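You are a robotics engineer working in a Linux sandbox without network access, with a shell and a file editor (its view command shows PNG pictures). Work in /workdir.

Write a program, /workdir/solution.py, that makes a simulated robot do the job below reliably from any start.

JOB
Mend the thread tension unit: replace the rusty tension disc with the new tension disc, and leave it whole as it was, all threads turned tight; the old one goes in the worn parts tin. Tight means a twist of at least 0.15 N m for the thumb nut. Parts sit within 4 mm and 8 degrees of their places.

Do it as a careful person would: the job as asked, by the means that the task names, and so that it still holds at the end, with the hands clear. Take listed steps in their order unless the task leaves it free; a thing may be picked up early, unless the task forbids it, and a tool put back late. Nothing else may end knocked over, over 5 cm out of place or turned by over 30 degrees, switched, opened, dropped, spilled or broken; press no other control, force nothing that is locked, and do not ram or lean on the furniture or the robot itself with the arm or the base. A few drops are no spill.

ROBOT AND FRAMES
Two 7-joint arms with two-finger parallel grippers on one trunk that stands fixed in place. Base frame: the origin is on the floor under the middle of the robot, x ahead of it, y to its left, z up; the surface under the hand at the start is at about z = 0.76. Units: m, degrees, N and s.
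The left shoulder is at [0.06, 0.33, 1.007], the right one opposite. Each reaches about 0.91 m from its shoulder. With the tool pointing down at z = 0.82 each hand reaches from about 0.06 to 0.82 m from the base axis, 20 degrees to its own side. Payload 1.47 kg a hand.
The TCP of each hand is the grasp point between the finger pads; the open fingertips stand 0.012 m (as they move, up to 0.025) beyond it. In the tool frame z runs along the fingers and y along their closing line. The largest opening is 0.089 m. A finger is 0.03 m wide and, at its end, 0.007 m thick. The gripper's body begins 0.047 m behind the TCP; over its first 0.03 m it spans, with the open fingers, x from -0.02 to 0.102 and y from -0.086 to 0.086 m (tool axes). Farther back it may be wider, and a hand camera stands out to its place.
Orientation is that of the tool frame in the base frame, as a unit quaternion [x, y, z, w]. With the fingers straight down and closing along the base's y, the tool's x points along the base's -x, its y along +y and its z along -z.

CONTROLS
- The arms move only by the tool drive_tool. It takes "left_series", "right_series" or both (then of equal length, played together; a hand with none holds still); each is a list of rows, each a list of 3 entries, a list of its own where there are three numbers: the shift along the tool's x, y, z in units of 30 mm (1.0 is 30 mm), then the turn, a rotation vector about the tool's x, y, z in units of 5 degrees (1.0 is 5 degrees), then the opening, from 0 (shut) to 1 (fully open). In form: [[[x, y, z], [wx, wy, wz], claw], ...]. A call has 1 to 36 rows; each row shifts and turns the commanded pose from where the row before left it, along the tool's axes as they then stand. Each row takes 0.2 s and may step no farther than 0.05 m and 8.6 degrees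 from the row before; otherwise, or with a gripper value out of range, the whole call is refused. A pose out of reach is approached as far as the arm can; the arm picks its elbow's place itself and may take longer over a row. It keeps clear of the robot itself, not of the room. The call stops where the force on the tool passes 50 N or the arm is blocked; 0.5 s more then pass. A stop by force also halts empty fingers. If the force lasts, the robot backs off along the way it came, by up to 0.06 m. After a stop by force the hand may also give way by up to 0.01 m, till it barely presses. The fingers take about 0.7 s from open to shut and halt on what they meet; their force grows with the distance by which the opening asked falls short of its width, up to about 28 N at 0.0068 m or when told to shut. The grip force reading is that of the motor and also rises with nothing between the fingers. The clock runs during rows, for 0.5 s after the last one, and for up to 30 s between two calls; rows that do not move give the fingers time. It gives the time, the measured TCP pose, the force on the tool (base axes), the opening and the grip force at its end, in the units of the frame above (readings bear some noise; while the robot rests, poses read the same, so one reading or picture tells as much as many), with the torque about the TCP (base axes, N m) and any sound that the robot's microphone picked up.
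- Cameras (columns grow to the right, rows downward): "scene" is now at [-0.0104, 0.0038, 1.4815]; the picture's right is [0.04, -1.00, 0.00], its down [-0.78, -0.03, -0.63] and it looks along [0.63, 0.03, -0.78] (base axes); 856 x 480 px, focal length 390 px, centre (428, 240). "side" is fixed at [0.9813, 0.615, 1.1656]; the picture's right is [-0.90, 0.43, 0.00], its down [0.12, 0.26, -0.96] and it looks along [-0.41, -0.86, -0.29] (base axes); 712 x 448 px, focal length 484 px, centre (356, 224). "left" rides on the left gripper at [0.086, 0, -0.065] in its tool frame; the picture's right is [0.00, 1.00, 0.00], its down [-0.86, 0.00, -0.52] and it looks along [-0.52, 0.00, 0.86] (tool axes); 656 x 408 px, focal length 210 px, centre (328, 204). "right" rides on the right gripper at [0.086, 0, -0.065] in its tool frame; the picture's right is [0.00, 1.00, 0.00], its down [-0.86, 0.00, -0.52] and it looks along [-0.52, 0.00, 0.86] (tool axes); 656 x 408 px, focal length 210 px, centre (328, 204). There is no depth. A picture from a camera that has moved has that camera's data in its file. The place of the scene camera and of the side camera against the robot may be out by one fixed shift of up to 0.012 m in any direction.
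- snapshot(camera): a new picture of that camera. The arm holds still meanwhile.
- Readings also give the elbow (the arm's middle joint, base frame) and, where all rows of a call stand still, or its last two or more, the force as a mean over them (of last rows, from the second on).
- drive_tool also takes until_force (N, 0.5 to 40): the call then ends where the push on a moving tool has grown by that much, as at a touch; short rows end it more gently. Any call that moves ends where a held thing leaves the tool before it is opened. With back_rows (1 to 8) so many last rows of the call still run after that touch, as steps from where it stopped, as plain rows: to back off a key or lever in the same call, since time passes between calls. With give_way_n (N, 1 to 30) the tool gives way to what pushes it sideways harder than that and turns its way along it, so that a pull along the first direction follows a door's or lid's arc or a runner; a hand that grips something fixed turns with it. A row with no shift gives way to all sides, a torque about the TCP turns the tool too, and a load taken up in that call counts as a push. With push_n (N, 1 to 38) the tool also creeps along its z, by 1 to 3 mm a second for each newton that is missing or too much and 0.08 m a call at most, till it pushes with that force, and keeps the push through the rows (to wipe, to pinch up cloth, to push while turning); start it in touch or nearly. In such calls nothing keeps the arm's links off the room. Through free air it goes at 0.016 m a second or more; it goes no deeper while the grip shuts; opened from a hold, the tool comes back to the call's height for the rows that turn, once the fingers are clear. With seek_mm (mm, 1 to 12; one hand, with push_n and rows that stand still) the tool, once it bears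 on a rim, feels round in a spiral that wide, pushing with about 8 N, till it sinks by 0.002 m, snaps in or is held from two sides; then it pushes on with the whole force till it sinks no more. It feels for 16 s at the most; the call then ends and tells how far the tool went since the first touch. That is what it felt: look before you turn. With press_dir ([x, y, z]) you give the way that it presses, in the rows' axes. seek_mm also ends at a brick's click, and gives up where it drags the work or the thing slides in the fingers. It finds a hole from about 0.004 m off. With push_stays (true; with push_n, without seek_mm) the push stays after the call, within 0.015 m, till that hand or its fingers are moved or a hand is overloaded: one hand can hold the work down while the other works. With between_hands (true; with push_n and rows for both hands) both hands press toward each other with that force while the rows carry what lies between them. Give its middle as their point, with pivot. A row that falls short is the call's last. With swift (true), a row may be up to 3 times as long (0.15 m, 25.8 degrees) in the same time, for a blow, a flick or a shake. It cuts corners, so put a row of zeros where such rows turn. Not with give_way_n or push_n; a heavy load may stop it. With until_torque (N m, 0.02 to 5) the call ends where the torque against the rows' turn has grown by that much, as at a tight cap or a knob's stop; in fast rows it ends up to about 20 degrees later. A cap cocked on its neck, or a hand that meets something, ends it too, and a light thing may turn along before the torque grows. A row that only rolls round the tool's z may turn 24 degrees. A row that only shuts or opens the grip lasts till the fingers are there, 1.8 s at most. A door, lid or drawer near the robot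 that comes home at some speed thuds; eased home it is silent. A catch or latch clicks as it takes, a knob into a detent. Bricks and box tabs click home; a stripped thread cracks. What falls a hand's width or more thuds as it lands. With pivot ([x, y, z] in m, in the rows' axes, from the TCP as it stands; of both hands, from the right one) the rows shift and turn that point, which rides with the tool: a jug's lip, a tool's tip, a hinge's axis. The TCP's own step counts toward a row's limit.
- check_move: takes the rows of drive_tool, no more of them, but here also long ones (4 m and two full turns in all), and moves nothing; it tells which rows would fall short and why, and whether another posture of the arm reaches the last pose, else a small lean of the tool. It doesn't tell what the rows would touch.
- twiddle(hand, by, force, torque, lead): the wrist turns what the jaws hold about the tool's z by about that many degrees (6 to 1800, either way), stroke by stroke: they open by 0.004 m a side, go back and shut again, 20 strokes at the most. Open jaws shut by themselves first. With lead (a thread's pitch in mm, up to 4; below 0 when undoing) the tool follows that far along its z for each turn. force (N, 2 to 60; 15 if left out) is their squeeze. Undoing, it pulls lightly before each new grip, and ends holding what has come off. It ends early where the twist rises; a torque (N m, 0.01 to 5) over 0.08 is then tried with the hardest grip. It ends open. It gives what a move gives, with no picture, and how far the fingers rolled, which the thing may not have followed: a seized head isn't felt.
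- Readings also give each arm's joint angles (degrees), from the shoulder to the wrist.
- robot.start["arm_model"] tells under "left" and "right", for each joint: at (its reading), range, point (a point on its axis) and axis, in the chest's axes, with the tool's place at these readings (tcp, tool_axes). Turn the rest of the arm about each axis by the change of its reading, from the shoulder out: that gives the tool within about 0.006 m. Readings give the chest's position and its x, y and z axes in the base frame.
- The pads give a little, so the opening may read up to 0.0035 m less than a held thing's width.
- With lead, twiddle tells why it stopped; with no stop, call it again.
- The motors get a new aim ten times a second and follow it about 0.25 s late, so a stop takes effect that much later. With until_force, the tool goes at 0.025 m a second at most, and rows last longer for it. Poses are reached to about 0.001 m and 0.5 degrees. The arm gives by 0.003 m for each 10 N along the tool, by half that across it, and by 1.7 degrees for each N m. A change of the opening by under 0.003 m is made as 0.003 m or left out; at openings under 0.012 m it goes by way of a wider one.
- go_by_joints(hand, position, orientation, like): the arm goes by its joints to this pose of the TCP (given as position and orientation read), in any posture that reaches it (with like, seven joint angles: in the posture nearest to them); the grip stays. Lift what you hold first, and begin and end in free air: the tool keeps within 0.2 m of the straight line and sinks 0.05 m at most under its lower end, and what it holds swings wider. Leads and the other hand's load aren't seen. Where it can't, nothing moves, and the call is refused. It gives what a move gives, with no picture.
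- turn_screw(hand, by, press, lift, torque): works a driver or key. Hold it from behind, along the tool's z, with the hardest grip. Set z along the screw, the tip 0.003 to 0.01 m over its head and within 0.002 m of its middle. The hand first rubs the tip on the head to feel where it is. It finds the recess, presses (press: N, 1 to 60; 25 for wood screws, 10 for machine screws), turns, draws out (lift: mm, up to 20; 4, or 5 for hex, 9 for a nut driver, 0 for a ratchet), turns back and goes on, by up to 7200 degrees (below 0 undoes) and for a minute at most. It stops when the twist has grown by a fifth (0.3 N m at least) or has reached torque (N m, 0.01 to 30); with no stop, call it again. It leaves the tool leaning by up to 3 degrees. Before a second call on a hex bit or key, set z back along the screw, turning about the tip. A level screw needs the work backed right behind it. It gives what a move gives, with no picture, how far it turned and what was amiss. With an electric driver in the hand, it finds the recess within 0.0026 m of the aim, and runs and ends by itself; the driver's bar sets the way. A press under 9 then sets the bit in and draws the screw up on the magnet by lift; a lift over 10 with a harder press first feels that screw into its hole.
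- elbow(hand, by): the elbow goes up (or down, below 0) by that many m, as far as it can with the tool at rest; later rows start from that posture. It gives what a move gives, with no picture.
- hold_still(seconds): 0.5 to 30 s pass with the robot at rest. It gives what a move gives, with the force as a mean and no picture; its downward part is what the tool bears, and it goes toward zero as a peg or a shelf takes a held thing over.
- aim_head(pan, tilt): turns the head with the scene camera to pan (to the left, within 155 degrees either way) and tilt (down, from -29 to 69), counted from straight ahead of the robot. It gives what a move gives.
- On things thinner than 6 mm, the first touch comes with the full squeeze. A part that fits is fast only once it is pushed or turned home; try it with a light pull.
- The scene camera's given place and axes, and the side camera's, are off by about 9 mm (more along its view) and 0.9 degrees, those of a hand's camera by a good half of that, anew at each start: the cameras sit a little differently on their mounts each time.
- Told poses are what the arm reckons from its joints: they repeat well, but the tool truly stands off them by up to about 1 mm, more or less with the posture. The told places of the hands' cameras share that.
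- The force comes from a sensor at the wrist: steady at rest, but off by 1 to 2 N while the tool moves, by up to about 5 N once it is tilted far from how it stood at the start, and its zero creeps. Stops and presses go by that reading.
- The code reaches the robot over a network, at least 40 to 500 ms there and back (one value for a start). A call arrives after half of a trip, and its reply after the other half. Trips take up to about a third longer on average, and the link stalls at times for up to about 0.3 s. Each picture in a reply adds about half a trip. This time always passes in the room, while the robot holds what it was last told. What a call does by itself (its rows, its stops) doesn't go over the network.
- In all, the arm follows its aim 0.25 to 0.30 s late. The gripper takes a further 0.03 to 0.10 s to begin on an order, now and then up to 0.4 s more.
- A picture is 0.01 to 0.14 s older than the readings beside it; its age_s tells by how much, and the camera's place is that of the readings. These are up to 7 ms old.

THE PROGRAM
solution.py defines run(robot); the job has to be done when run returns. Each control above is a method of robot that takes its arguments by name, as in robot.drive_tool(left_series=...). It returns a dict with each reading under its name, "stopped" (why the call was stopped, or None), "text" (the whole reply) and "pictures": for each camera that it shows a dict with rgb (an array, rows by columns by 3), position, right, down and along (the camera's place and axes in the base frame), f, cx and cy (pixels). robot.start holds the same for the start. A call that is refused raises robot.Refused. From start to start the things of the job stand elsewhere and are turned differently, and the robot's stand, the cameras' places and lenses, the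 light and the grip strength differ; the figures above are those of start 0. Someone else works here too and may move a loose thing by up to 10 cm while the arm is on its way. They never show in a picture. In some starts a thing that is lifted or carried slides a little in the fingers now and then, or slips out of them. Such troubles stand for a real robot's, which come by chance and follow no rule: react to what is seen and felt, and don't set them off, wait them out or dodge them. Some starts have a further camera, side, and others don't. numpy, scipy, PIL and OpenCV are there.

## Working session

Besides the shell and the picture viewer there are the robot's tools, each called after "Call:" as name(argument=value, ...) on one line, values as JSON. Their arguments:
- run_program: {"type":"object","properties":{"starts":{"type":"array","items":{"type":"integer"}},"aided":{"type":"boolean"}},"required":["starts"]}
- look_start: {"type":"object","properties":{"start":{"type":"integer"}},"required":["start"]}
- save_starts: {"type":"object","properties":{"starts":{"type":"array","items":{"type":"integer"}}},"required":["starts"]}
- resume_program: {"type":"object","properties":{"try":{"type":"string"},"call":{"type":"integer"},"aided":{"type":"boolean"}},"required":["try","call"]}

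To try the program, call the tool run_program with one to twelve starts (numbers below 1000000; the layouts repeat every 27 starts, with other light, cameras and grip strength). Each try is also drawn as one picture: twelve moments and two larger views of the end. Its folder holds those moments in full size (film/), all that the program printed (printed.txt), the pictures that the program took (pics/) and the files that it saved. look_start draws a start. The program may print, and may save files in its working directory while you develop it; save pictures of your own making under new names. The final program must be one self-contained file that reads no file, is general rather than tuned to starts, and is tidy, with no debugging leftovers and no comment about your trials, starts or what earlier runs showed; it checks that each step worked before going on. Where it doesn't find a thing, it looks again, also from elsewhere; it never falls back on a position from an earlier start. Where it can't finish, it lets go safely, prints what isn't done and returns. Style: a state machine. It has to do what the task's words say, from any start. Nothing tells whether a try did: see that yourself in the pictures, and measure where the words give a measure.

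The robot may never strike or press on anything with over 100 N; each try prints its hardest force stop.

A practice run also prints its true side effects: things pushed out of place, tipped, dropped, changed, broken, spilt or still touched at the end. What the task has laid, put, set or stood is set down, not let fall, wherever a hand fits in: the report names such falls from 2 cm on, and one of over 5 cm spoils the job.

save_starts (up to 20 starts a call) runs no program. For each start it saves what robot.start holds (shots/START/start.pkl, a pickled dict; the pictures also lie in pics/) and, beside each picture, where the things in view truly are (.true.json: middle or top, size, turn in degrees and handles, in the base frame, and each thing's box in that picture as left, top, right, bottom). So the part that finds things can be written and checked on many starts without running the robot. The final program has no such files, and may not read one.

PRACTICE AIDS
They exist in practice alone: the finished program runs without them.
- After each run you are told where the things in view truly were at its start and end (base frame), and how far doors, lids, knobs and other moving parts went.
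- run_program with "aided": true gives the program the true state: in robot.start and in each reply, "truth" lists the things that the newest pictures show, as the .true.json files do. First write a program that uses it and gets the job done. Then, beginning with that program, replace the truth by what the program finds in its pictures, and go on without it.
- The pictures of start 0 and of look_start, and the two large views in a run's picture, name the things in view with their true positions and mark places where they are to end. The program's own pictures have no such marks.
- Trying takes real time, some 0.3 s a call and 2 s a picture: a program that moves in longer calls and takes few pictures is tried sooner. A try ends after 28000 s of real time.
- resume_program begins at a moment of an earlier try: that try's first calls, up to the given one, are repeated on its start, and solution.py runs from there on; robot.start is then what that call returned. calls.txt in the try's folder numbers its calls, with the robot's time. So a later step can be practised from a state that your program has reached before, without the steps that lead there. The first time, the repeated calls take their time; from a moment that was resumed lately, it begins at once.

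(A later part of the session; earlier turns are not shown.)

```bash
cd /workdir; cat src/vision.py
```

```text
# ---------------------------------------------------------------- vision

SECTORS = np.array([np.cos(np.arange(6) * np.pi / 3), np.sin(np.arange(6) * np.pi / 3)])


def unit(vectors):
    return vectors / np.maximum(np.linalg.norm(vectors, axis=-1, keepdims=True), 1e-12)


def spacing(first, second):
    """The distance between points as seen from above."""
    return np.linalg.norm(np.asarray(first)[..., :2] - np.asarray(second)[..., :2], axis=-1)


def ramp(value, low, high):
    return np.clip((value - low) / (high - low), 0, 1)


def told_axes(picture):
    return np.array([picture[axis] for axis in ('right', 'down', 'along')])


class View:
    """A picture prepared for measuring; mount is the camera's shift and turn off its told place."""

    def __init__(self, picture, mount=np.zeros(6), fingertips=None):
        self.picture = picture
        self.remount(mount)
        rgb = cv2.GaussianBlur(picture['rgb'].astype(np.float32), (0, 0), 0.7) + 6
        rows, columns = rgb.shape[:2]
        middle = rgb[rows // 4:-rows // 3, columns // 3:-columns // 3].reshape(-1, 3)
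        brightness = middle.sum(axis=1)
        rgb /= np.median(middle[brightness >= np.median(brightness)], axis=0)
        channels = cv2.transform(np.sqrt(rgb), np.array([[1, 1, 1], [5, -5, 0], [0, 5, -5]]) / 3)
        self.slope = [cv2.Sobel(channels, -1, *order, scale=0.25) for order in ((1, 0), (0, 1))]
        self.tone = np.log(rgb)
        self.shade = self.tone.mean(axis=2)
        smooth = cv2.GaussianBlur(self.shade, (0, 0), 0.7)
        self.relief = np.hypot(*np.gradient(smooth))
        self.calm = ramp(self.relief, 0.04, 0.02).astype(np.float32)
        self.clear = np.pad(np.ones((rows - 4, columns - 4), np.float32), 2)
        if fingertips is not None:
            for corners in self.project(fingertips):
                top = max(int(corners[:, 1].min()) - 4, 0)
                if corners[:, 0].mean() < self.project(fingertips)[..., 0].mean():
                    self.clear[top:, :max(int(corners[:, 0].max()) + 4, 0)] = 0
                else:
                    self.clear[top:, max(int(corners[:, 0].min()) - 3, 0):] = 0
        self._colours = {}

    def remount(self, mount):
        told = told_axes(self.picture)
        self.eye = self.picture['position'] + mount[:3] @ told
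        self.axes = Rotation.from_rotvec(mount[3:]).apply(np.eye(3)) @ told

    def project(self, points):
        local = (points - self.eye) @ self.axes.T
        centre = np.array([self.picture['cx'], self.picture['cy']]) - 0.5
        return centre + self.picture['f'] * local[..., :2] / np.maximum(local[..., 2:], 1e-3)

    @staticmethod
    def sample(image, pixels):
        flat = np.resize(pixels.astype(np.float32), (pixels.size // 2000 + 1, 1000, 2))
        values = cv2.remap(image, flat, None, cv2.INTER_LINEAR).reshape(-1, *image.shape[2:])
        return values[:pixels.size // 2].reshape(pixels.shape[:-1] + image.shape[2:])

    def colour(self, name):
        """How much each pixel looks like this material, from 0 to 1."""
        if name not in self._colours:
            red, green, red_spread, green_spread = HUES[name]
            hue = -np.diff(self.tone, axis=2)
            match = np.exp(-0.25 * (((hue[..., 0] - red) / red_spread) ** 2
                                    + ((hue[..., 1] - green) / green_spread) ** 2) ** 2)
            if name == 'steel':
                match *= np.maximum(ramp(cv2.GaussianBlur(self.relief, (0, 0), 1.5), 0.012, 0.025),
                                    ramp(np.abs(self.shade), 0.25, 0.45))
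            elif name == 'coil':
                grain = np.abs(cv2.Laplacian(cv2.GaussianBlur(self.shade, (0, 0), 0.7), -1))
                match *= ramp(cv2.GaussianBlur(grain, (0, 0), 1.5), 0.012, 0.025)
            elif name == 'red':
                match *= ramp(hue[..., 0], 0.15, 0.3)
            elif name == 'table':
                match *= self.calm * ramp(self.shade, -0.7, -0.5)
            elif name in ('black', 'blue'):
                match *= ramp(self.shade, -0.3, -0.5)
            self._colours[name] = (match * self.clear).astype(np.float32)
        return self._colours[name]

    def trace(self, points, tangents):
        """Pixels and normals of a line in space."""
        pixels = self.project(points)
        along = unit(self.project(points + 1e-4 * tangents) - pixels)
        return pixels, along[..., ::-1] * [1, -1]

    def contrast(self, pixels, directions):
        across, down = (self.sample(slope, pixels) for slope in self.slope)
        step = across * directions[..., :1] + down * directions[..., 1:]
        return np.linalg.norm(step, axis=-1)

    def share(self, values, pixels):
        """The mean of the values at those pixels that the fingers leave in sight."""
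        seen = self.sample(self.clear, pixels)
        return (values * seen).sum(axis=-1) / np.maximum(seen.sum(axis=-1), 0.45 * seen.shape[-1])

    def support(self, points, tangents, inside):
        """How much of an outline round this inner point lies on sharp edges, and the pixels outside it."""
        pixels, normals = self.trace(points, tangents)
        normals *= np.sign(np.sum((pixels - self.project(inside)[..., None, :]) * normals, -1, keepdims=True))
        across = self.contrast(pixels, normals)
        rivals = np.maximum(self.contrast(pixels, normals[..., ::-1] * [1, -1]),
                            self.contrast(pixels + 3 * normals, normals))
        edge = ramp(across - rivals, 0.004, 0.022)[..., None]
        facing = np.maximum(normals @ SECTORS, 0) ** 4 * self.sample(self.clear, pixels)[..., None]
        sectors = ((edge * facing).sum(axis=-2) + 0.3) / (facing.sum(axis=-2) + 0.6)
        return np.exp(np.log(sectors).mean(axis=-1)), pixels + 6 * normals

    def edges(self, points, tangents, reach):
        """The strongest edge within so many pixels of each outline point, with its weight."""
        pixels, normals = self.trace(points, tangents)
        steps = np.linspace(-reach, reach, 25)
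        probes = pixels[:, None] + steps[:, None] * normals[:, None]
        profile = self.contrast(probes, normals[:, None])
        best = np.argmax(profile * np.exp(-0.5 * (steps / reach) ** 2), axis=1)
        index = np.arange(len(pixels))
        near = np.exp(-0.5 * (steps - steps[best, None]) ** 2)
        peak = near * np.maximum(profile - 0.7 * profile[index, best, None], 0) + 1e-9 * near
        offset = peak @ steps / peak.sum(axis=1)
        weight = ramp(profile[index, best], 0.006, 0.03) * (np.abs(best - 12) < 12)
        weight *= self.sample(self.clear, probes).min(axis=1)
        return pixels + offset[:, None] * normals, normals, weight


def part_outline(part, centres, axis, eye):
    """Points and tangents on the silhouette of a round part, as seen from the eye."""
    centres = np.asarray(centres)[..., None, :]
    rise = (eye - centres) @ axis
    toward = eye - centres - rise[..., None] * axis
    slant = np.linalg.norm(toward, axis=-1) / np.maximum(np.abs(rise), 1e-6)
    toward = unit(toward)
    aside = np.cross(axis, toward)
    angle = np.linspace(0, 2 * np.pi, 36, endpoint=False) + np.pi / 36
    sides = int((part.rim[1] - part.rim[0]) / 0.0025)
    level = np.concatenate([-np.sign(np.cos(angle)), np.tile(np.linspace(-1, 1, sides + 2)[1:-1], 2)])
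    level = np.sign(rise) * level
    angle = np.concatenate([angle, np.repeat([np.pi / 2, -np.pi / 2], sides)])
    ahead, across = part.diameter / 2 * np.cos(angle), part.diameter / 2 * np.sin(angle)
    height = (sum(part.rim) + level * (part.rim[1] - part.rim[0])) / 2
    if part.hub:
        depth = np.sqrt(np.maximum(part.hub ** 2 / 4 - across ** 2, 0))
        stands_out = (level == -1) & (depth > 0) & (depth + part.rim[0] * slant > np.abs(ahead))
        ahead, height = np.where(stands_out, np.sign(ahead) * depth, ahead), height * ~stands_out
    ahead, across = ahead[..., None], across[:, None]
    points = centres + ahead * toward + across * aside + (height[..., None] - part.height / 2) * axis
    tangents = unit(ahead * aside - across * toward)
    tangents[..., 36:, :] = axis
    return points, tangents


def box_outline(box, pose, eye):
    """Points and tangents on the silhouette of a box at (x, y, z of its foot, yaw in radians)."""
    first = np.array([np.cos(pose[3]), np.sin(pose[3]), 0])
    second = np.cross(UP, first)
    share = np.linspace(-0.4, 0.4, 14)[:, None]
    points, tangents = [], []
    for out, depth, along, span in ((first, box.length, second, box.width),
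                                    (second, box.width, first, box.length)):
        for side in (out, -out):
            middle = pose[:3] + depth / 2 * side
            points.append(middle + share * span * along + box.rim[int((eye - middle) @ side < 0)] * UP)
            tangents.append(np.tile(along, (len(share), 1)))
    return np.concatenate(points), np.concatenate(tangents)


def box_gap(box, pose, points):
    """How far points lie outside the box as seen from above; below 0 inside it."""
    local = np.abs((points - pose[:3]) @ Rotation.from_rotvec(pose[3] * UP).as_matrix())
    return np.maximum(local[..., 0] - box.length / 2, local[..., 1] - box.width / 2)


def fit_outlines(outlines, start, spread, reaches=(4, 2.5, 1.5, 1.5)):
    """Adjusts values, known to about spread, till outlines(values) lie on the pictures' edges.

    outlines gives a list of (view, points, tangents).
    """
    start, spread = np.asarray(start, float), np.asarray(spread, float)
    change = np.zeros(len(start))
    for reach in reaches:
        found = [view.edges(points, tangents, reach)
                 for view, points, tangents in outlines(start + change * spread)]

        def errors(trial):
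            misses = [weight * np.sum((view.project(points) - pixels) * normals, axis=1)
                      for (view, points, _), (pixels, normals, weight)
                      in zip(outlines(start + trial * spread), found)]
            return np.concatenate(misses + [0.5 * trial])

        change = least_squares(errors, change, loss='soft_l1', f_scale=0.15 * reach, max_nfev=8).x
    return start + change * spread


def part_score(view, part, centres, axis=UP):
    """How well the picture shows the part at each of these places, from 0 to 1."""
    points, tangents = part_outline(part, centres, axis, view.eye)
    support, outer = view.support(points, tangents, centres)
    spokes = points[..., ::2, :] - np.asarray(centres)[..., None, :]
    inner = view.project(np.concatenate([points[..., ::2, :] - share * spokes for share in (0.25, 0.6)], -2))
    colour = view.share(view.sample(view.colour(part.colour), inner), inner)
    calm = view.share(view.sample(view.calm, outer), outer)
    lighter = np.percentile(view.sample(view.shade, inner), 70, -1) - np.median(view.sample(view.shade, outer), -1)
    dark = ramp(lighter, -0.3, -0.6)
    tone = {'black': dark, 'steel': 1 - dark, 'coil': 1 - dark}.get(part.colour, 1)
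    return np.sqrt(support * colour) * (0.4 + 0.6 * calm) * (0.5 + 0.5 * tone)


def part_candidates(view, part, around, radius, axis=UP):
    """Places of the part's middle on the level of around, best first, with their scores."""
    step = max(0.0012, np.linalg.norm(around - view.eye) / view.picture['f'])
    grid = level_grid(around, radius, step).reshape(-1, 3)
    size = int(0.7 * part.diameter / step) | 1
    grid = grid[view.sample(cv2.blur(view.colour(part.colour), (size, size)), view.project(grid)) > 0.35]
    scores = np.concatenate([[]] + [part_score(view, part, grid[first:first + 4000], axis)
                                    for first in range(0, len(grid), 4000)])
    found = []
    while len(grid) and len(found) < 4:
        found.append((scores.max(), grid[scores.argmax()]))
        apart = np.linalg.norm(grid - found[-1][1], axis=1) > part.diameter / 2
        grid, scores = grid[apart], scores[apart]
    return found


def level_grid(around, radius, step):
    ticks = np.arange(-int(radius / step), int(radius / step) + 1) * step
    return around + np.stack(np.meshgrid(ticks, ticks, [0.0], indexing='ij'), -1)[:, :, 0]


def box_score(view, box, pose):
    """How well the picture shows the box at this pose; a hollow one is dark along its walls."""
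    points, tangents = box_outline(box, pose, view.eye)
    centre = pose[:3] + box.rim[1] * UP
    inner = view.project(centre + 0.75 * (points - centre) * [1, 1, 0])
    colour = view.share(view.sample(view.colour(box.colour), inner), inner)
    walls = view.project(pose[:3] + 0.6 * box.rim[1] * UP + 0.95 * (points - centre) * [1, 1, 0])
    dark = ramp(np.percentile(view.sample(view.shade, walls), 25), -0.55, -0.9) if box.hollow else 1
    return np.sqrt(view.support(points, tangents, centre)[0] * colour) * dark


def fit_box(view, box, pose, reaches):
    return fit_outlines(lambda trial: [(view, *box_outline(box, trial, view.eye))],
                        pose, [0.005, 0.005, 1e-6, 0.1], reaches)


def settle_box(view, box, pose):
    """The pose close to this one whose outline lies on the sharpest edges, and not on lettering."""
    def sharpness(trial):
        pixels, normals = view.trace(*box_outline(box, trial, view.eye))
        return view.share(view.contrast(pixels, normals), pixels)

    starts = [pose] + [pose + [*shift, 0, 0] for shift in 0.003 * SECTORS.T]
    return max((fit_box(view, box, start, (2.5, 1.5, 1.5)) for start in starts), key=sharpness)


def find_box(view, box, around, radius):
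    """The best pose of a box standing on the level of around, and its score."""
    step = 0.003
    grid = level_grid(around, radius + 0.05, step)
    colour = view.sample(view.colour(box.colour), view.project(grid + box.rim[1] * UP))
    patch = level_grid(0, 0.075, step)
    matches = []
    for yaw in np.radians(np.arange(0, 180, 10)):
        outside = box_gap(box, np.array([0, 0, 0, yaw]), patch)
        inner, band = outside < 0, (outside > 0.004) & (outside < 0.016)
        matches.append(cv2.filter2D(colour, -1, inner / inner.sum() - band / band.sum()))
    match = np.max(matches, axis=0) * (np.linalg.norm(grid - around, axis=-1) < radius)
    best = (None, 0.0)
    for _ in range(4):
        peak = np.unravel_index(match.argmax(), match.shape)
        if match[peak] < 0.25:
            break
        yaw = np.radians(10 * np.argmax([each[peak] for each in matches]))
        pixels = 0.008 * view.picture['f'] / np.linalg.norm(grid[peak] - view.eye)
        for turn in (0, np.pi / 2):
            pose = fit_box(view, box, np.append(grid[peak], yaw + turn), np.geomspace(max(pixels, 2), 1.5, 4))
            pose = settle_box(view, box, pose)
            best = max(best, (pose, box_score(view, box, pose)), key=lambda each: each[1])
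        match[np.linalg.norm(grid - grid[peak], axis=-1) < 0.06] = 0
    return best


def fit_part(view, part, centre):
    """The place of an upright part close to centre, on the same level, and its score."""
    centre = fit_outlines(lambda trial: [(view, *part_outline(part, trial, UP, view.eye))],
                          centre, [0.003, 0.003, 1e-6], (3, 2, 1.5))
    return centre, part_score(view, part, centre)


def top_evidence(view, part, centres, axis):
    """From -1 to 1: whether the picture shows the dark ring on the part's top face, where it should."""
    if not part.ring:
        return 0.0
    radius, height = part.ring
    first = unit(np.cross(axis, [0.3, 0.5, 0.8]))
    spokes = SECTORS.T @ [first, np.cross(axis, first)]
    spokes = np.vstack([spokes, unit(spokes + np.roll(spokes, 1, axis=0))])
    middle = np.asarray(centres) + (height - part.height / 2) * axis
    ring, face = (view.sample(view.shade, view.project(middle[..., None, :] + each * spokes))
                  for each in (radius, 0.007))
    darker = np.percentile(face, 30, axis=-1) - np.percentile(ring, 20, axis=-1)
    return (2 * ramp(darker, 0.05, 0.3) - 1) * ramp(unit(view.eye - middle) @ axis, 0.2, 0.5)


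def joint_score(views, part, centres, axis):
    """How well three pictures show the part; the worst counts least, as it may be hidden there."""
    scores = [part_score(view, part, centres, axis) * (1 + 0.15 * top_evidence(view, part, centres, axis))
              for view in views]
    return [0.2, 0.4, 0.4] @ np.sort(scores, axis=0)


def rest_height(part, axis):
    """How high the middle of a part is over what it rests on."""
    return part.diameter / 2 * np.hypot(*axis[:2]) + part.height / 2 * abs(axis[2])


def locate_part(views, part, floor, step):
    """The score, middle and axis of a part that stands, lies or leans on one of the floor's points.

    The axes that are tried lie step degrees apart; a leaning part has to show it clearly.
    """
    size = int(0.5 * part.diameter * views[0].picture['f'] / (views[0].eye[2] - TABLE)) | 1
    colours = [cv2.blur(view.colour(part.colour), (size, size)) for view in views]
    axes = [UP, -UP] if part.ring else [UP]
    axes += [Rotation.from_euler('yz', angles, degrees=True).apply(UP).round(9)
             for angles in product(range(90, 15, -step), range(0, 360, step))]
    best = (0.0, None, None)
    for axis in axes if len(floor) else []:
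        centres = floor + rest_height(part, axis) * UP
        match = np.median([view.sample(colour, view.project(centres))
                           for view, colour in zip(views, colours)], axis=0)
        centres = centres[match > max(0.35, np.sort(match)[-2000:][0] - 1e-6)]
        if len(centres):
            scores = joint_score(views, part, centres, axis) * (0.92 if 0 < axis[2] < 1 else 1)
            best = max(best, (scores.max(), centres[scores.argmax()], axis), key=lambda each: each[0])
    return best


def calibrate(views, poses, level):
    """The block's pose and the camera's mount, from views of the whole unit from all round."""
    told = np.array([told_axes(view.picture) for view in views])
    across = np.cross(UP, told[:, 0])
    system = np.concatenate([np.column_stack([np.eye(2), -right[:2], -ahead[:2]])
                             for right, ahead in zip(told[:, 0], across)])
    x, y, right, ahead = np.linalg.lstsq(system, np.ravel([pose[:2] for pose in poses]), rcond=None)[0]
    shift = told[0] @ (right * told[0, 0] + ahead * across[0])

    def outlines(values):
        lines = []
        for view in views:
            view.remount(values[4:])
            nut = values[:3] + (NUT.seat + NUT.height / 2) * UP
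            lines += [(view, *box_outline(BLOCK, values[:4], view.eye)),
                      (view, *part_outline(NUT, nut, UP, view.eye))]
        return lines

    values = fit_outlines(outlines, [x, y, level, poses[0][3], *shift, 0, 0, 0],
                          [0.005, 0.005, 1e-6, 0.1, 0.005, 0.005, 0.008, 0.01, 0.01, 0.01],
                          (10, 7, 5, 3, 2, 1.5, 1.5))
    outlines(values)
    return values[:4], values[4:]


class TableMap:
    """The table as the head camera sees it: how far each point is from any thing (room), from the
    table's edge (margin) and from things so big that they may be tall (berth)."""

    STEP = 0.003

    def __init__(self, view, around):
        self.grid = level_grid(around, 0.5, self.STEP)
        pixels = view.project(self.grid)
        plain = ndimage.binary_opening(view.sample(view.colour('table'), pixels) > 0.5, iterations=2)
        labels = ndimage.label(plain)[0]
        close = np.linalg.norm(self.grid - around, axis=-1) < 0.1
        free = labels == np.bincount(labels[close & plain], minlength=1).argmax()
        self.room = self.distances(np.pad(free, 1))[1:-1, 1:-1]
        top = np.zeros(free.shape, np.uint8)
        cv2.fillConvexPoly(top, cv2.convexHull(cv2.findNonZero(free.astype(np.uint8))), 1)
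        self.margin = self.distances(np.pad(top, 1))[1:-1, 1:-1]
        core = (self.distances(~free) > 0.065) & (np.cumsum(free, axis=0) > 0.05 / self.STEP)
        self.berth = self.distances(~core) - 0.065

    def distances(self, mask):
        return ndimage.distance_transform_edt(mask) * self.STEP

    def at(self, layer, points):
        cells = (np.asarray(points)[..., :2] - self.grid[0, 0, :2]) / self.STEP
        return View.sample(layer.astype(np.float32), cells[..., ::-1])

    def block_off(self, point, radius):
        self.room = np.minimum(self.room, np.maximum(spacing(self.grid, point) - radius, 0))
```

```bash
cd /workdir; cat src/arm.py
```

```text
# ---------------------------------------------------------------- arm

def tool_rotation(yaw, pitch=0.0):
    """Fingers down; at yaw 0 the camera is on the robot's side; pitch leans them away from it."""
    return (Rotation.from_euler('z', yaw, degrees=True) * Rotation.from_quat([0, 1, 0, 0])
            * Rotation.from_euler('y', -pitch, degrees=True))


def tip_length(width):
    """How far the fingertips stand beyond the TCP at this opening."""
    return np.sqrt(0.055 ** 2 - ((width - 0.018) / 2) ** 2) - 0.0297


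def hand_outline(opening):
    """Points, in the tool frame, on the fingers and on the body: the camera's housing and the wrist."""
    sections = ((0.011, 0, 0.024), (0.011, 0.007, 0.024), (0.015, 0.015, 0.004), (0.015, 0.03, -0.02),
                (0.02, 0.042, -0.047))
    fingers = [[x, side * (opening / 2 + y), z] for half, y, z in sections
               for side in (1, -1) for x in (-half, 0, half)]
    housing = [[x, y, -0.047] for x in (0.05, 0.075, 0.102) for y in (-0.025, 0, 0.025)]
    wrist = [[-0.045, y, z] for y in (-0.04, 0, 0.04) for z in (-0.09, -0.13, -0.17, -0.21)]
    return np.array(fingers), np.array(housing + wrist)


def wrap(angle):
    return (angle + 180.0) % 360.0 - 180.0


class Arm:
    """Moves one hand to absolute poses by keeping track of its commanded pose."""

    def __init__(self, robot, side):
        self.robot, self.side = robot, side
        self.sign = 1 if side == 'left' else -1
        start = robot.start
        self.shoulder = np.add(start['chest position'], start['arm_model'][side]['point'][0])
        self.reply = start
        self.opening = OPEN
        self.pos, self.rot = self.measured()
        self.yaw = 0.0
        picture = start['pictures'][side]
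        self.seen_tcp = told_axes(picture) @ (self.pos - picture['position'])

    def reading(self, name):
        return self.reply[f'{self.side}_{name}']

    def measured(self):
        return np.array(self.reading('position')), Rotation.from_quat(self.reading('orientation'))

    @property
    def width(self):
        return self.reading('gripper_width')

    @property
    def force(self):
        return np.array(self.reading('ft_force'))

    @property
    def wrist(self):
        return self.reading('joint angles')[6]

    @property
    def pitch(self):
        return -np.degrees(np.arcsin(self.rot.apply([1, 0, 0])[2]))

    def tcp_in(self, picture):
        """Where the TCP was as this hand's camera took the picture."""
        return picture['position'] + self.seen_tcp @ told_axes(picture)

    def fingertips(self):
        """The two inner corners of each fingertip."""
        pos, rot = self.measured()
        return np.array([[pos + rot.apply([x, side * self.width / 2, tip_length(self.width)])
                          for x in (-0.009, 0.009)] for side in (1, -1)])

    def bearing(self, point):
        return np.degrees(np.arctan2(point[1] - self.shoulder[1], point[0] - self.shoulder[0]))

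    def wrist_at(self, point, yaw):
        """The last joint's angle to be expected at this place and yaw."""
        return self.wrist + self.sign * (yaw - self.yaw - self.bearing(point) + self.bearing(self.pos))

    def yaw_for(self, point, wrist):
        """The yaw at which the last joint stands at this angle."""
        return self.yaw + self.sign * (wrist - self.wrist_at(point, self.yaw))

    def reach_margin(self, point, axis=-UP):
        """How far inside its reach the arm is with the TCP at this point and the fingers along axis."""
        span = np.asarray(point) - 0.247 * axis - self.shoulder
        along = span @ axis
        stretch = np.hypot(along, np.linalg.norm(span - along * axis) - 0.076)
        return min(0.649 - stretch, stretch - 0.2)

    def row(self, shift=(0, 0, 0), turn=(0, 0, 0)):
        return [[float(s) / 0.03 for s in shift], [float(t) / 5 for t in turn],
                float(np.clip(self.opening / OPEN, 0, 1))]

    def roll_rows(self, angle, step=23.9):
        """Rows that turn the hand about its own axis, anticlockwise as seen from behind it."""
        count = int(np.ceil(abs(angle) / step))
        return [self.row(turn=(0, 0, -angle / max(count, 1)))] * count

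    def drive(self, rows, **options):
        """Plays rows; returns why they were stopped, or None."""
        for first in range(0, len(rows), 36):
            batch = rows[first:first + 36]
            self._take(self.robot.drive_tool(**{self.side + '_series': batch}, **options), batch, options)
            if self.reply['stopped']:
                return self.reply['stopped']
        return None

    def twist(self, angle, torque):
        """Turns what is between the fingers clockwise with the hardest grip; tells whether the
        torque was reached, and how far the fingers rolled."""
        reply = self.robot.twiddle(hand=self.side, by=angle, force=60, torque=torque, lead=1000 * THREAD_PITCH)
        self._take(reply, [], {})
        self.pos, self.rot = self.measured()
        self.opening = self.width
        return 'torque asked' in (reply['stopped'] or ''), abs(reply['fingers rolled'])

    def raise_elbow(self):
        """Goes high over the table and takes the posture that leaves the shoulder most room to turn."""
        self.move(np.append(self.pos[:2], self.shoulder[2] + 0.07), pitch=0)
        ready = self.shoulder + [0.49, 0, 0.07]
        self.move(ready, self.yaw_for(ready, np.clip(self.wrist, -120, 120)), 0)
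        with suppress(self.robot.Refused):
            self._take(self.robot.go_by_joints(hand=self.side, position=ready.tolist(),
                                               orientation=self.rot.as_quat().tolist(),
                                               like=[0, 13, 0, 100, 0, 70, self.wrist]), [], {})

    def _take(self, reply, rows, options):
        wrist, bearing = self.wrist, self.bearing(self.pos)
        self.reply = reply
        self._follow(rows, options)
        rough = self.yaw + self.sign * (self.wrist - wrist) + self.bearing(self.pos) - bearing
        closing = self.rot.apply([0, 1, 0])
        self.yaw = rough + wrap(np.degrees(np.arctan2(-closing[0], closing[1])) - rough)

    def _follow(self, rows, options):
        origin = self.pos
        for shift, turn, _ in rows:
            self.pos = self.pos + self.rot.apply(np.multiply(shift, 0.03))
            self.rot = self.rot * Rotation.from_rotvec(np.multiply(turn, 5.0), degrees=True)
        pos, rot = self.measured()
        stopped = self.reply['stopped'] or ''
        line = self.pos - origin
        if "row's line" in stopped and np.linalg.norm(line) > 1e-4:
            self.pos = origin + line * ((pos - origin) @ line) / (line @ line)
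        elif 'measured one' in stopped or 'push_n' in options:
            self.pos = pos - COMPLIANCE * self.force * (not stopped)
        free = np.linalg.norm(self.force) < 1.5
        if np.linalg.norm(pos - self.pos) > (0.002 if free else 0.008):
            self.pos = pos
        elif free:
            self.pos = self.pos + 0.15 * (pos - self.pos)
        error = (self.rot.inv() * rot).as_rotvec()
        gain = 1.0 if np.linalg.norm(error) > np.radians(1.5) or 'measured one' in stopped else 0.15 * free
        self.rot = self.rot * Rotation.from_rotvec(gain * error)

    def move(self, target, yaw=None, pitch=None, step=0.04, **options):
        """Goes straight to a pose; a long turn is partly made on the spot first."""
        target = np.asarray(target, float)
        yaw = self.yaw if yaw is None else yaw
        pitch = self.pitch if pitch is None else pitch
        count = int(max(1, np.ceil(np.linalg.norm(target - self.pos) / step),
                        np.ceil(abs(pitch - self.pitch) / 5)))
        rows, rot, yaw0, pitch0 = [], self.rot, self.yaw, self.pitch
        spare = abs(yaw - yaw0) - (7.5 if abs(pitch - pitch0) < 2 else 6.0) * count
        if spare > 0 and abs(pitch0) < 2:
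            spare *= np.sign(yaw - yaw0)
            rows = self.roll_rows(spare)
            rot, yaw0 = rot * Rotation.from_euler('z', -spare, degrees=True), yaw0 + spare
        elif spare > 0:
            count = int(np.ceil(abs(yaw - yaw0) / 6))
        for share in np.arange(1, count + 1) / count:
            goal = tool_rotation(yaw0 + share * (yaw - yaw0), pitch0 + share * (pitch - pitch0))
            rows.append(self.row(rot.inv().apply((target - self.pos) / count),
                                 (rot.inv() * goal).as_rotvec(degrees=True)))
            rot = goal
        return self.drive(rows, **options)

    def lift(self, height, step=0.02, **options):
        """Goes straight up or down to this height of the TCP."""
        count = int(max(1, np.ceil(abs(height - self.pos[2]) / step)))
        shift = self.rot.inv().apply([0, 0, (height - self.pos[2]) / count])
        return self.drive([self.row(shift)] * count, **options)

    def feel_to(self, target, force=2.5):
        """Creeps toward the target till something bears the hand; gives the way that is left."""
        left = np.linalg.norm(target - self.pos)
        while left > 0.0015:
            count = int(np.ceil(left / 0.004))
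            step = self.row(self.rot.inv().apply((target - self.pos) / count))
            stopped = self.drive([step] * count, until_force=force)
            before, left = left, np.linalg.norm(target - self.pos)
            if not stopped or 'force' not in stopped or before - left < 0.0015 or left < 0.0095:
                break
        return left

    def feel_down(self, height, force=2.5):
        return self.feel_to(np.append(self.pos[:2], height), force)

    def set_opening(self, opening):
        self.opening = opening
        self.drive([self.row()])

    def rest(self, seconds):
        self.reply = self.robot.hold_still(seconds=seconds)
```

```bash
cd /workdir; sed -n 1,380p src/job.py
```

```text
# ---------------------------------------------------------------- job

class State(Enum):
    SURVEY = auto()
    MEASURE = auto()
    CHOOSE = auto()
    UNSCREW = auto()
    TAKE_OFF = auto()
    PUT_ASIDE = auto()
    DISCARD = auto()
    PICK = auto()
    PROBE = auto()
    SEARCH = auto()
    GRASP = auto()
    FIT = auto()
    SCREW_DOWN = auto()
    TIGHTEN = auto()
    INSPECT = auto()
    RECOVER = auto()
    DONE = auto()


class Setback(Exception):
    """A step has failed, but the job can go on."""


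class GiveUp(Exception):
    """The job can't be finished."""


class Job:
    """The state machine: each state is the method of its name and returns the next state."""

    def __init__(self, robot):
        self.robot = robot
        self.arms = [Arm(robot, side) for side in ('left', 'right')]
        self.arm = self.map = self.overview = self.nut_top = None
        self.mount = np.zeros(6)
        self.level = TABLE
        self.boxes = {}
        self.places = {}
        self.stack = [OLD, CUP, SPRING, NUT]
        self.held = self.wanted = None
        self.top_rise = 0.0
        self.axis = UP
        self.grip = None
        self.tilt = self.grip_pitch = 0.0
        self.fit_tries = 0
        self.discarded = self.tight = False

    def work(self):
        state = State.SURVEY
        for _ in range(MOST_STEPS):
            try:
                state = getattr(self, state.name.lower())()
            except (Setback, self.robot.Refused) as setback:
                print(f'{state.name}: {setback}')
                state = State.RECOVER
            if state is State.DONE:
                return
        raise GiveUp('too many steps have failed')

    @property
    def due(self):
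        """The part, off the stud, that has to go to its place next."""
        if self.discarded:
            return [*MENDED, None][len(self.stack)]
        return None if self.stack else OLD

    # ------------------------------------------------------------ states

    def survey(self):
        """Finds the things roughly, and chooses the arm that reaches them best."""
        self.park(self.arms)
        for view in self.head_views():
            block, score = find_box(view, BLOCK, np.array([0.6, 0.0, self.level]), 0.4)
            if score > 0.6:
                break
        else:
            raise GiveUp('the tension unit is nowhere to be seen')
        self.overview = (view, block)
        self.boxes = {BLOCK: block}
        tin, score = find_box(view, TIN, block[:3], 0.45)
        if score > 0.4:
            self.boxes[TIN] = tin
        discs = part_candidates(view, NEW, block[:3] + NEW.height / 2 * UP, 0.35)
        discs.sort(key=lambda disc: 0.4 * spacing(disc[1], block) - disc[0])
        self.places = {NEW: centre for score, centre in discs[:1] if score > 0.5}

        def strain(arm):
            margins = [arm.reach_margin(self.above(point))
                       for point in [*self.boxes.values(), *self.places.values()]]
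            lacking = np.maximum(0.02 - np.array(margins), 0)
            return 9 * lacking[0] + lacking.sum() - 0.01 * margins[0]

        self.arm = min(self.arms, key=strain)
        return State.MEASURE

    def measure(self):
        """Calibrates the hand camera on the unit, feels the unit's height and maps the table."""
        arm, (overview, rough) = self.arm, self.overview
        back = unit((arm.shoulder - self.stud) * [1, 1, 0])
        arm.opening = 0.05
        arm.raise_elbow()
        self.go(self.above(self.stud + 0.06 * back, 0.22), arm.yaw_for(self.stud, EASY_WRIST), 0)
        views = [self.look()]
        poses = [self.see_box(views[0], BLOCK, self.stud, least=0.3)]
        for wrist in (EASY_WRIST, -25, 60, 145):
            if poses[-1] is None:
                raise Setback('the tension unit is not where it was seen')
            self.go(self.above(poses[0], 0.13), arm.yaw_for(poses[0], wrist), 0)
            views.append(self.look())
            poses.append(self.see_box(views[-1], BLOCK, self.stud, least=0.25))
        if poses[-1] is None:
            raise Setback('the tension unit is not where it was seen')
        self.boxes[BLOCK], mount = calibrate(views, poses, self.level)
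        if min(box_score(view, BLOCK, self.boxes[BLOCK]) for view in views[1:]) < 0.5:
            raise Setback('the views of the tension unit do not agree')
        self.nut_top = self.feel_top()
        self.level = self.nut_top - NUT.seat - NUT.height
        self.boxes[BLOCK], self.mount = calibrate(views, poses, self.level)
        shift = self.stud - rough[:3]
        overview.eye = overview.eye + shift
        self.map = TableMap(overview, self.stud)
        self.places = {part: centre + shift for part, centre in self.places.items()}
        if TIN in self.boxes:
            self.boxes[TIN][:3] += shift
        return State.CHOOSE

    def choose(self):
        """Decides on the next step from what is on the stud and in the hand."""
        self.wanted = None
        self.lift_clear()
        if abs(self.arm.reading('joint angles')[0]) > 165:
            self.arm.raise_elbow()
            self.check_grip()
        if self.held:
            if self.held is self.due is OLD and not self.tilt:
                return State.DISCARD
            return State.FIT if self.held is self.due and self.fit_tries else State.PUT_ASIDE
        if self.due:
            self.wanted = self.due
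            return State.PICK
        if not self.discarded:
            return State.UNSCREW if self.stack[-1] is NUT else State.TAKE_OFF
        return State.INSPECT if self.tight else State.SCREW_DOWN

    def unscrew(self):
        self.tight = False
        self.reach_nut(-STROKE / 2)
        for _ in range(14):
            self.regrip_nut(-STROKE / 2)
            self.arm.drive(self.arm.roll_rows(STROKE))
            self.top_rise = min(self.top_rise + THREAD_PITCH * STROKE / 360, THREAD_LENGTH)
            if self.top_rise > 0.7 * THREAD_LENGTH and self.comes_away():
                self.take(self.stack.pop())
                self.lift_clear()
                return State.CHOOSE
        raise Setback('the thumb nut does not come off')

    def take_off(self):
        """Lifts the topmost part off the stud."""
        arm, part = self.arm, self.stack[-1]
        arm.opening = part.diameter + 0.012
        self.hover_over_stud(EASY_WRIST)
        self.descend(self.above(self.stud, self.grip_height(part, part.seat + self.top_rise)))
        arm.set_opening(part.squeeze)
        self.take(self.stack.pop())
        if part is CUP and self.stack == [OLD]:
            self.shed_old_disc()
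        self.lift_clear()
        return State.CHOOSE

    def put_aside(self):
        """Stands the held part on a bare spot of the table; one that was lying is tipped upright."""
        part = self.held
        pitch = max(self.grip_pitch - max(self.tilt - 12, 0), LOWEST_PITCH)
        for _ in range(6):
            spot = self.free_spot()
            grip = self.best_grip(part, spot + part.clearance * UP, [pitch])
            self.hover(Grip(grip.point, grip.yaw, 0) if self.tilt else grip)
            view = self.look()
            pixels = view.project(level_grid(spot, 0.03, 0.002).reshape(-1, 3))
            if view.share(view.sample(view.colour('table'), pixels), pixels) > 0.9:
                break
            self.map.block_off(spot, 0.02)
        else:
            raise Setback('there is no bare spot on the table')
        if self.tilt:
            self.go(self.arm.pos, pitch=pitch)
        if self.set_down(grip.point) > 0.006 and not self.tilt:
            self.map.block_off(spot, 0.02)
            raise Setback(f'something is under the {part.name}')
        self.places[part] = spot + part.height / 2 * UP
        self.held = None
        self.let_go(part)
        self.wanted = part
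        return State.SEARCH if self.tilt else State.CHOOSE

    def discard(self):
        """Sets the rusty disc down in the tin."""
        arm = self.arm
        for _ in range(4):
            tin = self.boxes.pop(TIN) if TIN in self.boxes else self.search_box(TIN, self.stud)
            tips = self.above(tin, TIN.floor + OLD.clearance)
            grip = self.best_grip(OLD, tips, yaws=np.degrees(tin[3]) + np.r_[70:111:10, 250:291:10])
            self.hover(grip)
            seen = self.see_box(self.look(), TIN, tin)
            self.boxes[TIN] = self.search_box(TIN, tin) if seen is None else seen
            if seen is not None and spacing(seen, tin) < 0.02 and abs(np.sin(seen[3] - tin[3])) < 0.3:
                break
        else:
            raise Setback('the tin does not stay in its place')
        if self.set_down(grip.point + (seen - tin)[:3] * [1, 1, 0]) > 0.012:
            raise Setback('the rusty disc does not get down into the tin')
        self.held, self.wanted = None, OLD
        self.let_go(OLD, 0.007)
        self.discarded = self.sees_old_disc_in_tin(self.look())
        self.places[OLD] = seen[:3]
        return State.CHOOSE if self.discarded else State.SEARCH

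    def pick(self):
        """Goes over the wanted part and makes sure that it stands where it is known to be."""
        part = self.wanted
        if part not in self.places:
            return State.SEARCH
        place = self.places[part]
        self.arm.opening = part.diameter + FINGER_GAP
        self.grip = self.best_grip(part, place + (part.clearance - part.height / 2) * UP, sidesteps=(0, 0.006, -0.006))
        self.hover(self.grip)
        view = self.look()
        found = [fit_part(view, part, centre) for _, centre in part_candidates(view, part, place, 0.02)[:2]]
        centre, score = max(found, key=lambda each: each[1], default=(place, 0))
        log('   pick', part.name, centre, score)
        if score < (0.55 if spacing(centre, place) < 0.002 else 0.68):
            return State.SEARCH
        self.grip.point += centre - place
        self.places[part], self.axis = centre, UP
        return State.GRASP

    def probe(self):
        """Feels whether the wanted part is on the stud, and how far above its seat."""
        part = self.wanted
        self.hover_over_stud(self.arm.wrist)
        rise = self.feel_top() - self.level - part.seat - part.height
        log('   rise', part.name, rise)
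        if rise < -0.2 * part.height:
            return State.SEARCH
        self.stack.append(part)
        self.wanted, self.top_rise = None, rise if rise > 0.002 else 0.0
        perched = rise > (0.8 * THREAD_LENGTH if part is NUT else 0.002)
        return State.TAKE_OFF if perched else State.CHOOSE

    def search(self):
        """Looks for the wanted part from several places, and makes out how it stands or lies."""
        part = self.wanted
        self.arm.opening = OPEN
        ruled_out = []
        for station in self.stations(self.places.pop(part, self.stud)):
            views = self.views_from(station, 0.19)
            if part is OLD and any(self.sees_old_disc_in_tin(view) for view in views):
                self.discarded = True
                return State.CHOOSE
            for _ in range(3):
                score, rough, _ = locate_part(views, part, self.floor(station, 0.2, 0.002, ruled_out), 30)
                log('   rough', part.name, score, rough)
                if score < 0.45:
                    break
                close = self.views_from(self.open_spot(rough), CARRY)
                score, centre, axis = locate_part(close, part, self.floor(rough, 0.02, 0.001), 18)
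                log('   close', part.name, score, centre, axis)
                if score > 0.55:
                    self.places[part], self.axis = centre, axis
                    self.grip = self.plan_grasp()
                    can_stay = axis[2] == 1 and spacing(centre, self.stud) > 0.08 and part is not self.due
                    return State.CHOOSE if can_stay else State.GRASP
                ruled_out.append(rough)
        if part is not OLD:
            raise GiveUp(f'the {part.name} is nowhere to be seen')
        print('Not done: the rusty disc is lost, and was not seen in the tin.')
        self.discarded = True
        return State.CHOOSE

    def grasp(self):
        """Takes the wanted part in the grip planned for it."""
        arm, part, grip = self.arm, self.wanted, self.grip
        arm.opening = part.diameter + FINGER_GAP
        if spacing(arm.pos, self.hover_point(grip)) > 0.025 or abs(arm.yaw - grip.yaw) > 5:
            self.hover(grip)
        self.go(grip.point + 0.035 * UP, grip.yaw, grip.pitch)
        self.descend(grip.point)
        arm.set_opening(part.squeeze)
        self.take(part, np.degrees(np.arccos(self.axis[2])))
        self.lift_clear()
        return State.CHOOSE

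    def fit(self):
        """Lowers the held part over the stud onto its seat; gives the nut its first turn."""
        arm, part = self.arm, self.held
        seated = self.grip_height(part, part.seat + THREAD_LENGTH * (part is NUT))
        self.fit_tries -= 1
        view = self.hover_over_stud(150 * arm.sign if part is NUT else EASY_WRIST)
        offset = self.held_offset(view)
        self.go(self.above(self.stud - offset, self.grip_height(part, STUD_TOP + 0.007)))
        if not self.thread_on(self.level + seated):
            raise Setback(f'the {part.name} does not go over the stud')
        if part is NUT:
            arm.drive(arm.roll_rows(-290), push_n=4, pivot=arm.rot.inv().apply(offset).tolist())
            self.check_grip()
            if self.comes_away():
                raise Setback('the thumb nut has not caught its thread')
            self.top_rise = self.rise_in_grip(NUT)
        self.stack.append(part)
        self.held = None
        self.let_go(part)
        return State.CHOOSE

    def screw_down(self):
        self.reach_nut(STROKE / 2)
        for _ in range(14):
            self.regrip_nut(STROKE / 2)
            step = 23.9 if self.top_rise > 0.002 else 12
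            if 'torque' in (self.arm.drive(self.arm.roll_rows(-STROKE, step), until_torque=0.1) or ''):
                return State.TIGHTEN
            self.top_rise = max(self.top_rise - THREAD_PITCH * STROKE / 360, 0)
        raise Setback('the thumb nut does not come to its seat')

    def tighten(self):
        self.regrip_nut(0)
        for _ in range(6):
            reached, rolled = self.arm.twist(45, TWIST)
            if reached and rolled < 10:
                self.top_rise, self.tight = 0.0, True
                self.let_go(NUT)
                return State.CHOOSE
        raise Setback('the thumb nut does not get tight')

    def inspect(self):
        """Checks that the unit is as tall as it was, and clears away."""
        self.hover_over_stud(self.arm.wrist)
        self.top_rise = self.feel_top() - self.nut_top
        if self.top_rise > 0.002:
            self.tight = False
            raise Setback('the thumb nut stands too high')
        self.withdraw()
        return State.DONE

    def recover(self):
        """Gets the hand clear, and goes after a part that may have left its place."""
        arm = self.arm
        if self.map is None:
            self.withdraw()
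            return State.SURVEY
        arm.rest(0.5)
        if self.holds() and self.rise():
            return State.CHOOSE
        off_stud = spacing(arm.pos, self.stud)
        stuck = self.holds() and off_stud < 0.015
        part, self.held = self.held or self.wanted, None
        if stuck:
            self.stack.append(part)
            self.top_rise = self.rise_in_grip(part)
        elif not part and off_stud < 0.015 and self.stack:
            part = self.stack.pop()
        self.let_go(part)
        if stuck or not part:
            return State.CHOOSE
        self.wanted, self.places[part] = part, arm.pos
        return State.PROBE if off_stud < 0.08 else State.SEARCH

    # ------------------------------------------------------------ places

    @property
    def stud(self):
        """The point of the table under the stud."""
        return self.boxes[BLOCK][:3]

    def above(self, point, height=CARRY):
```

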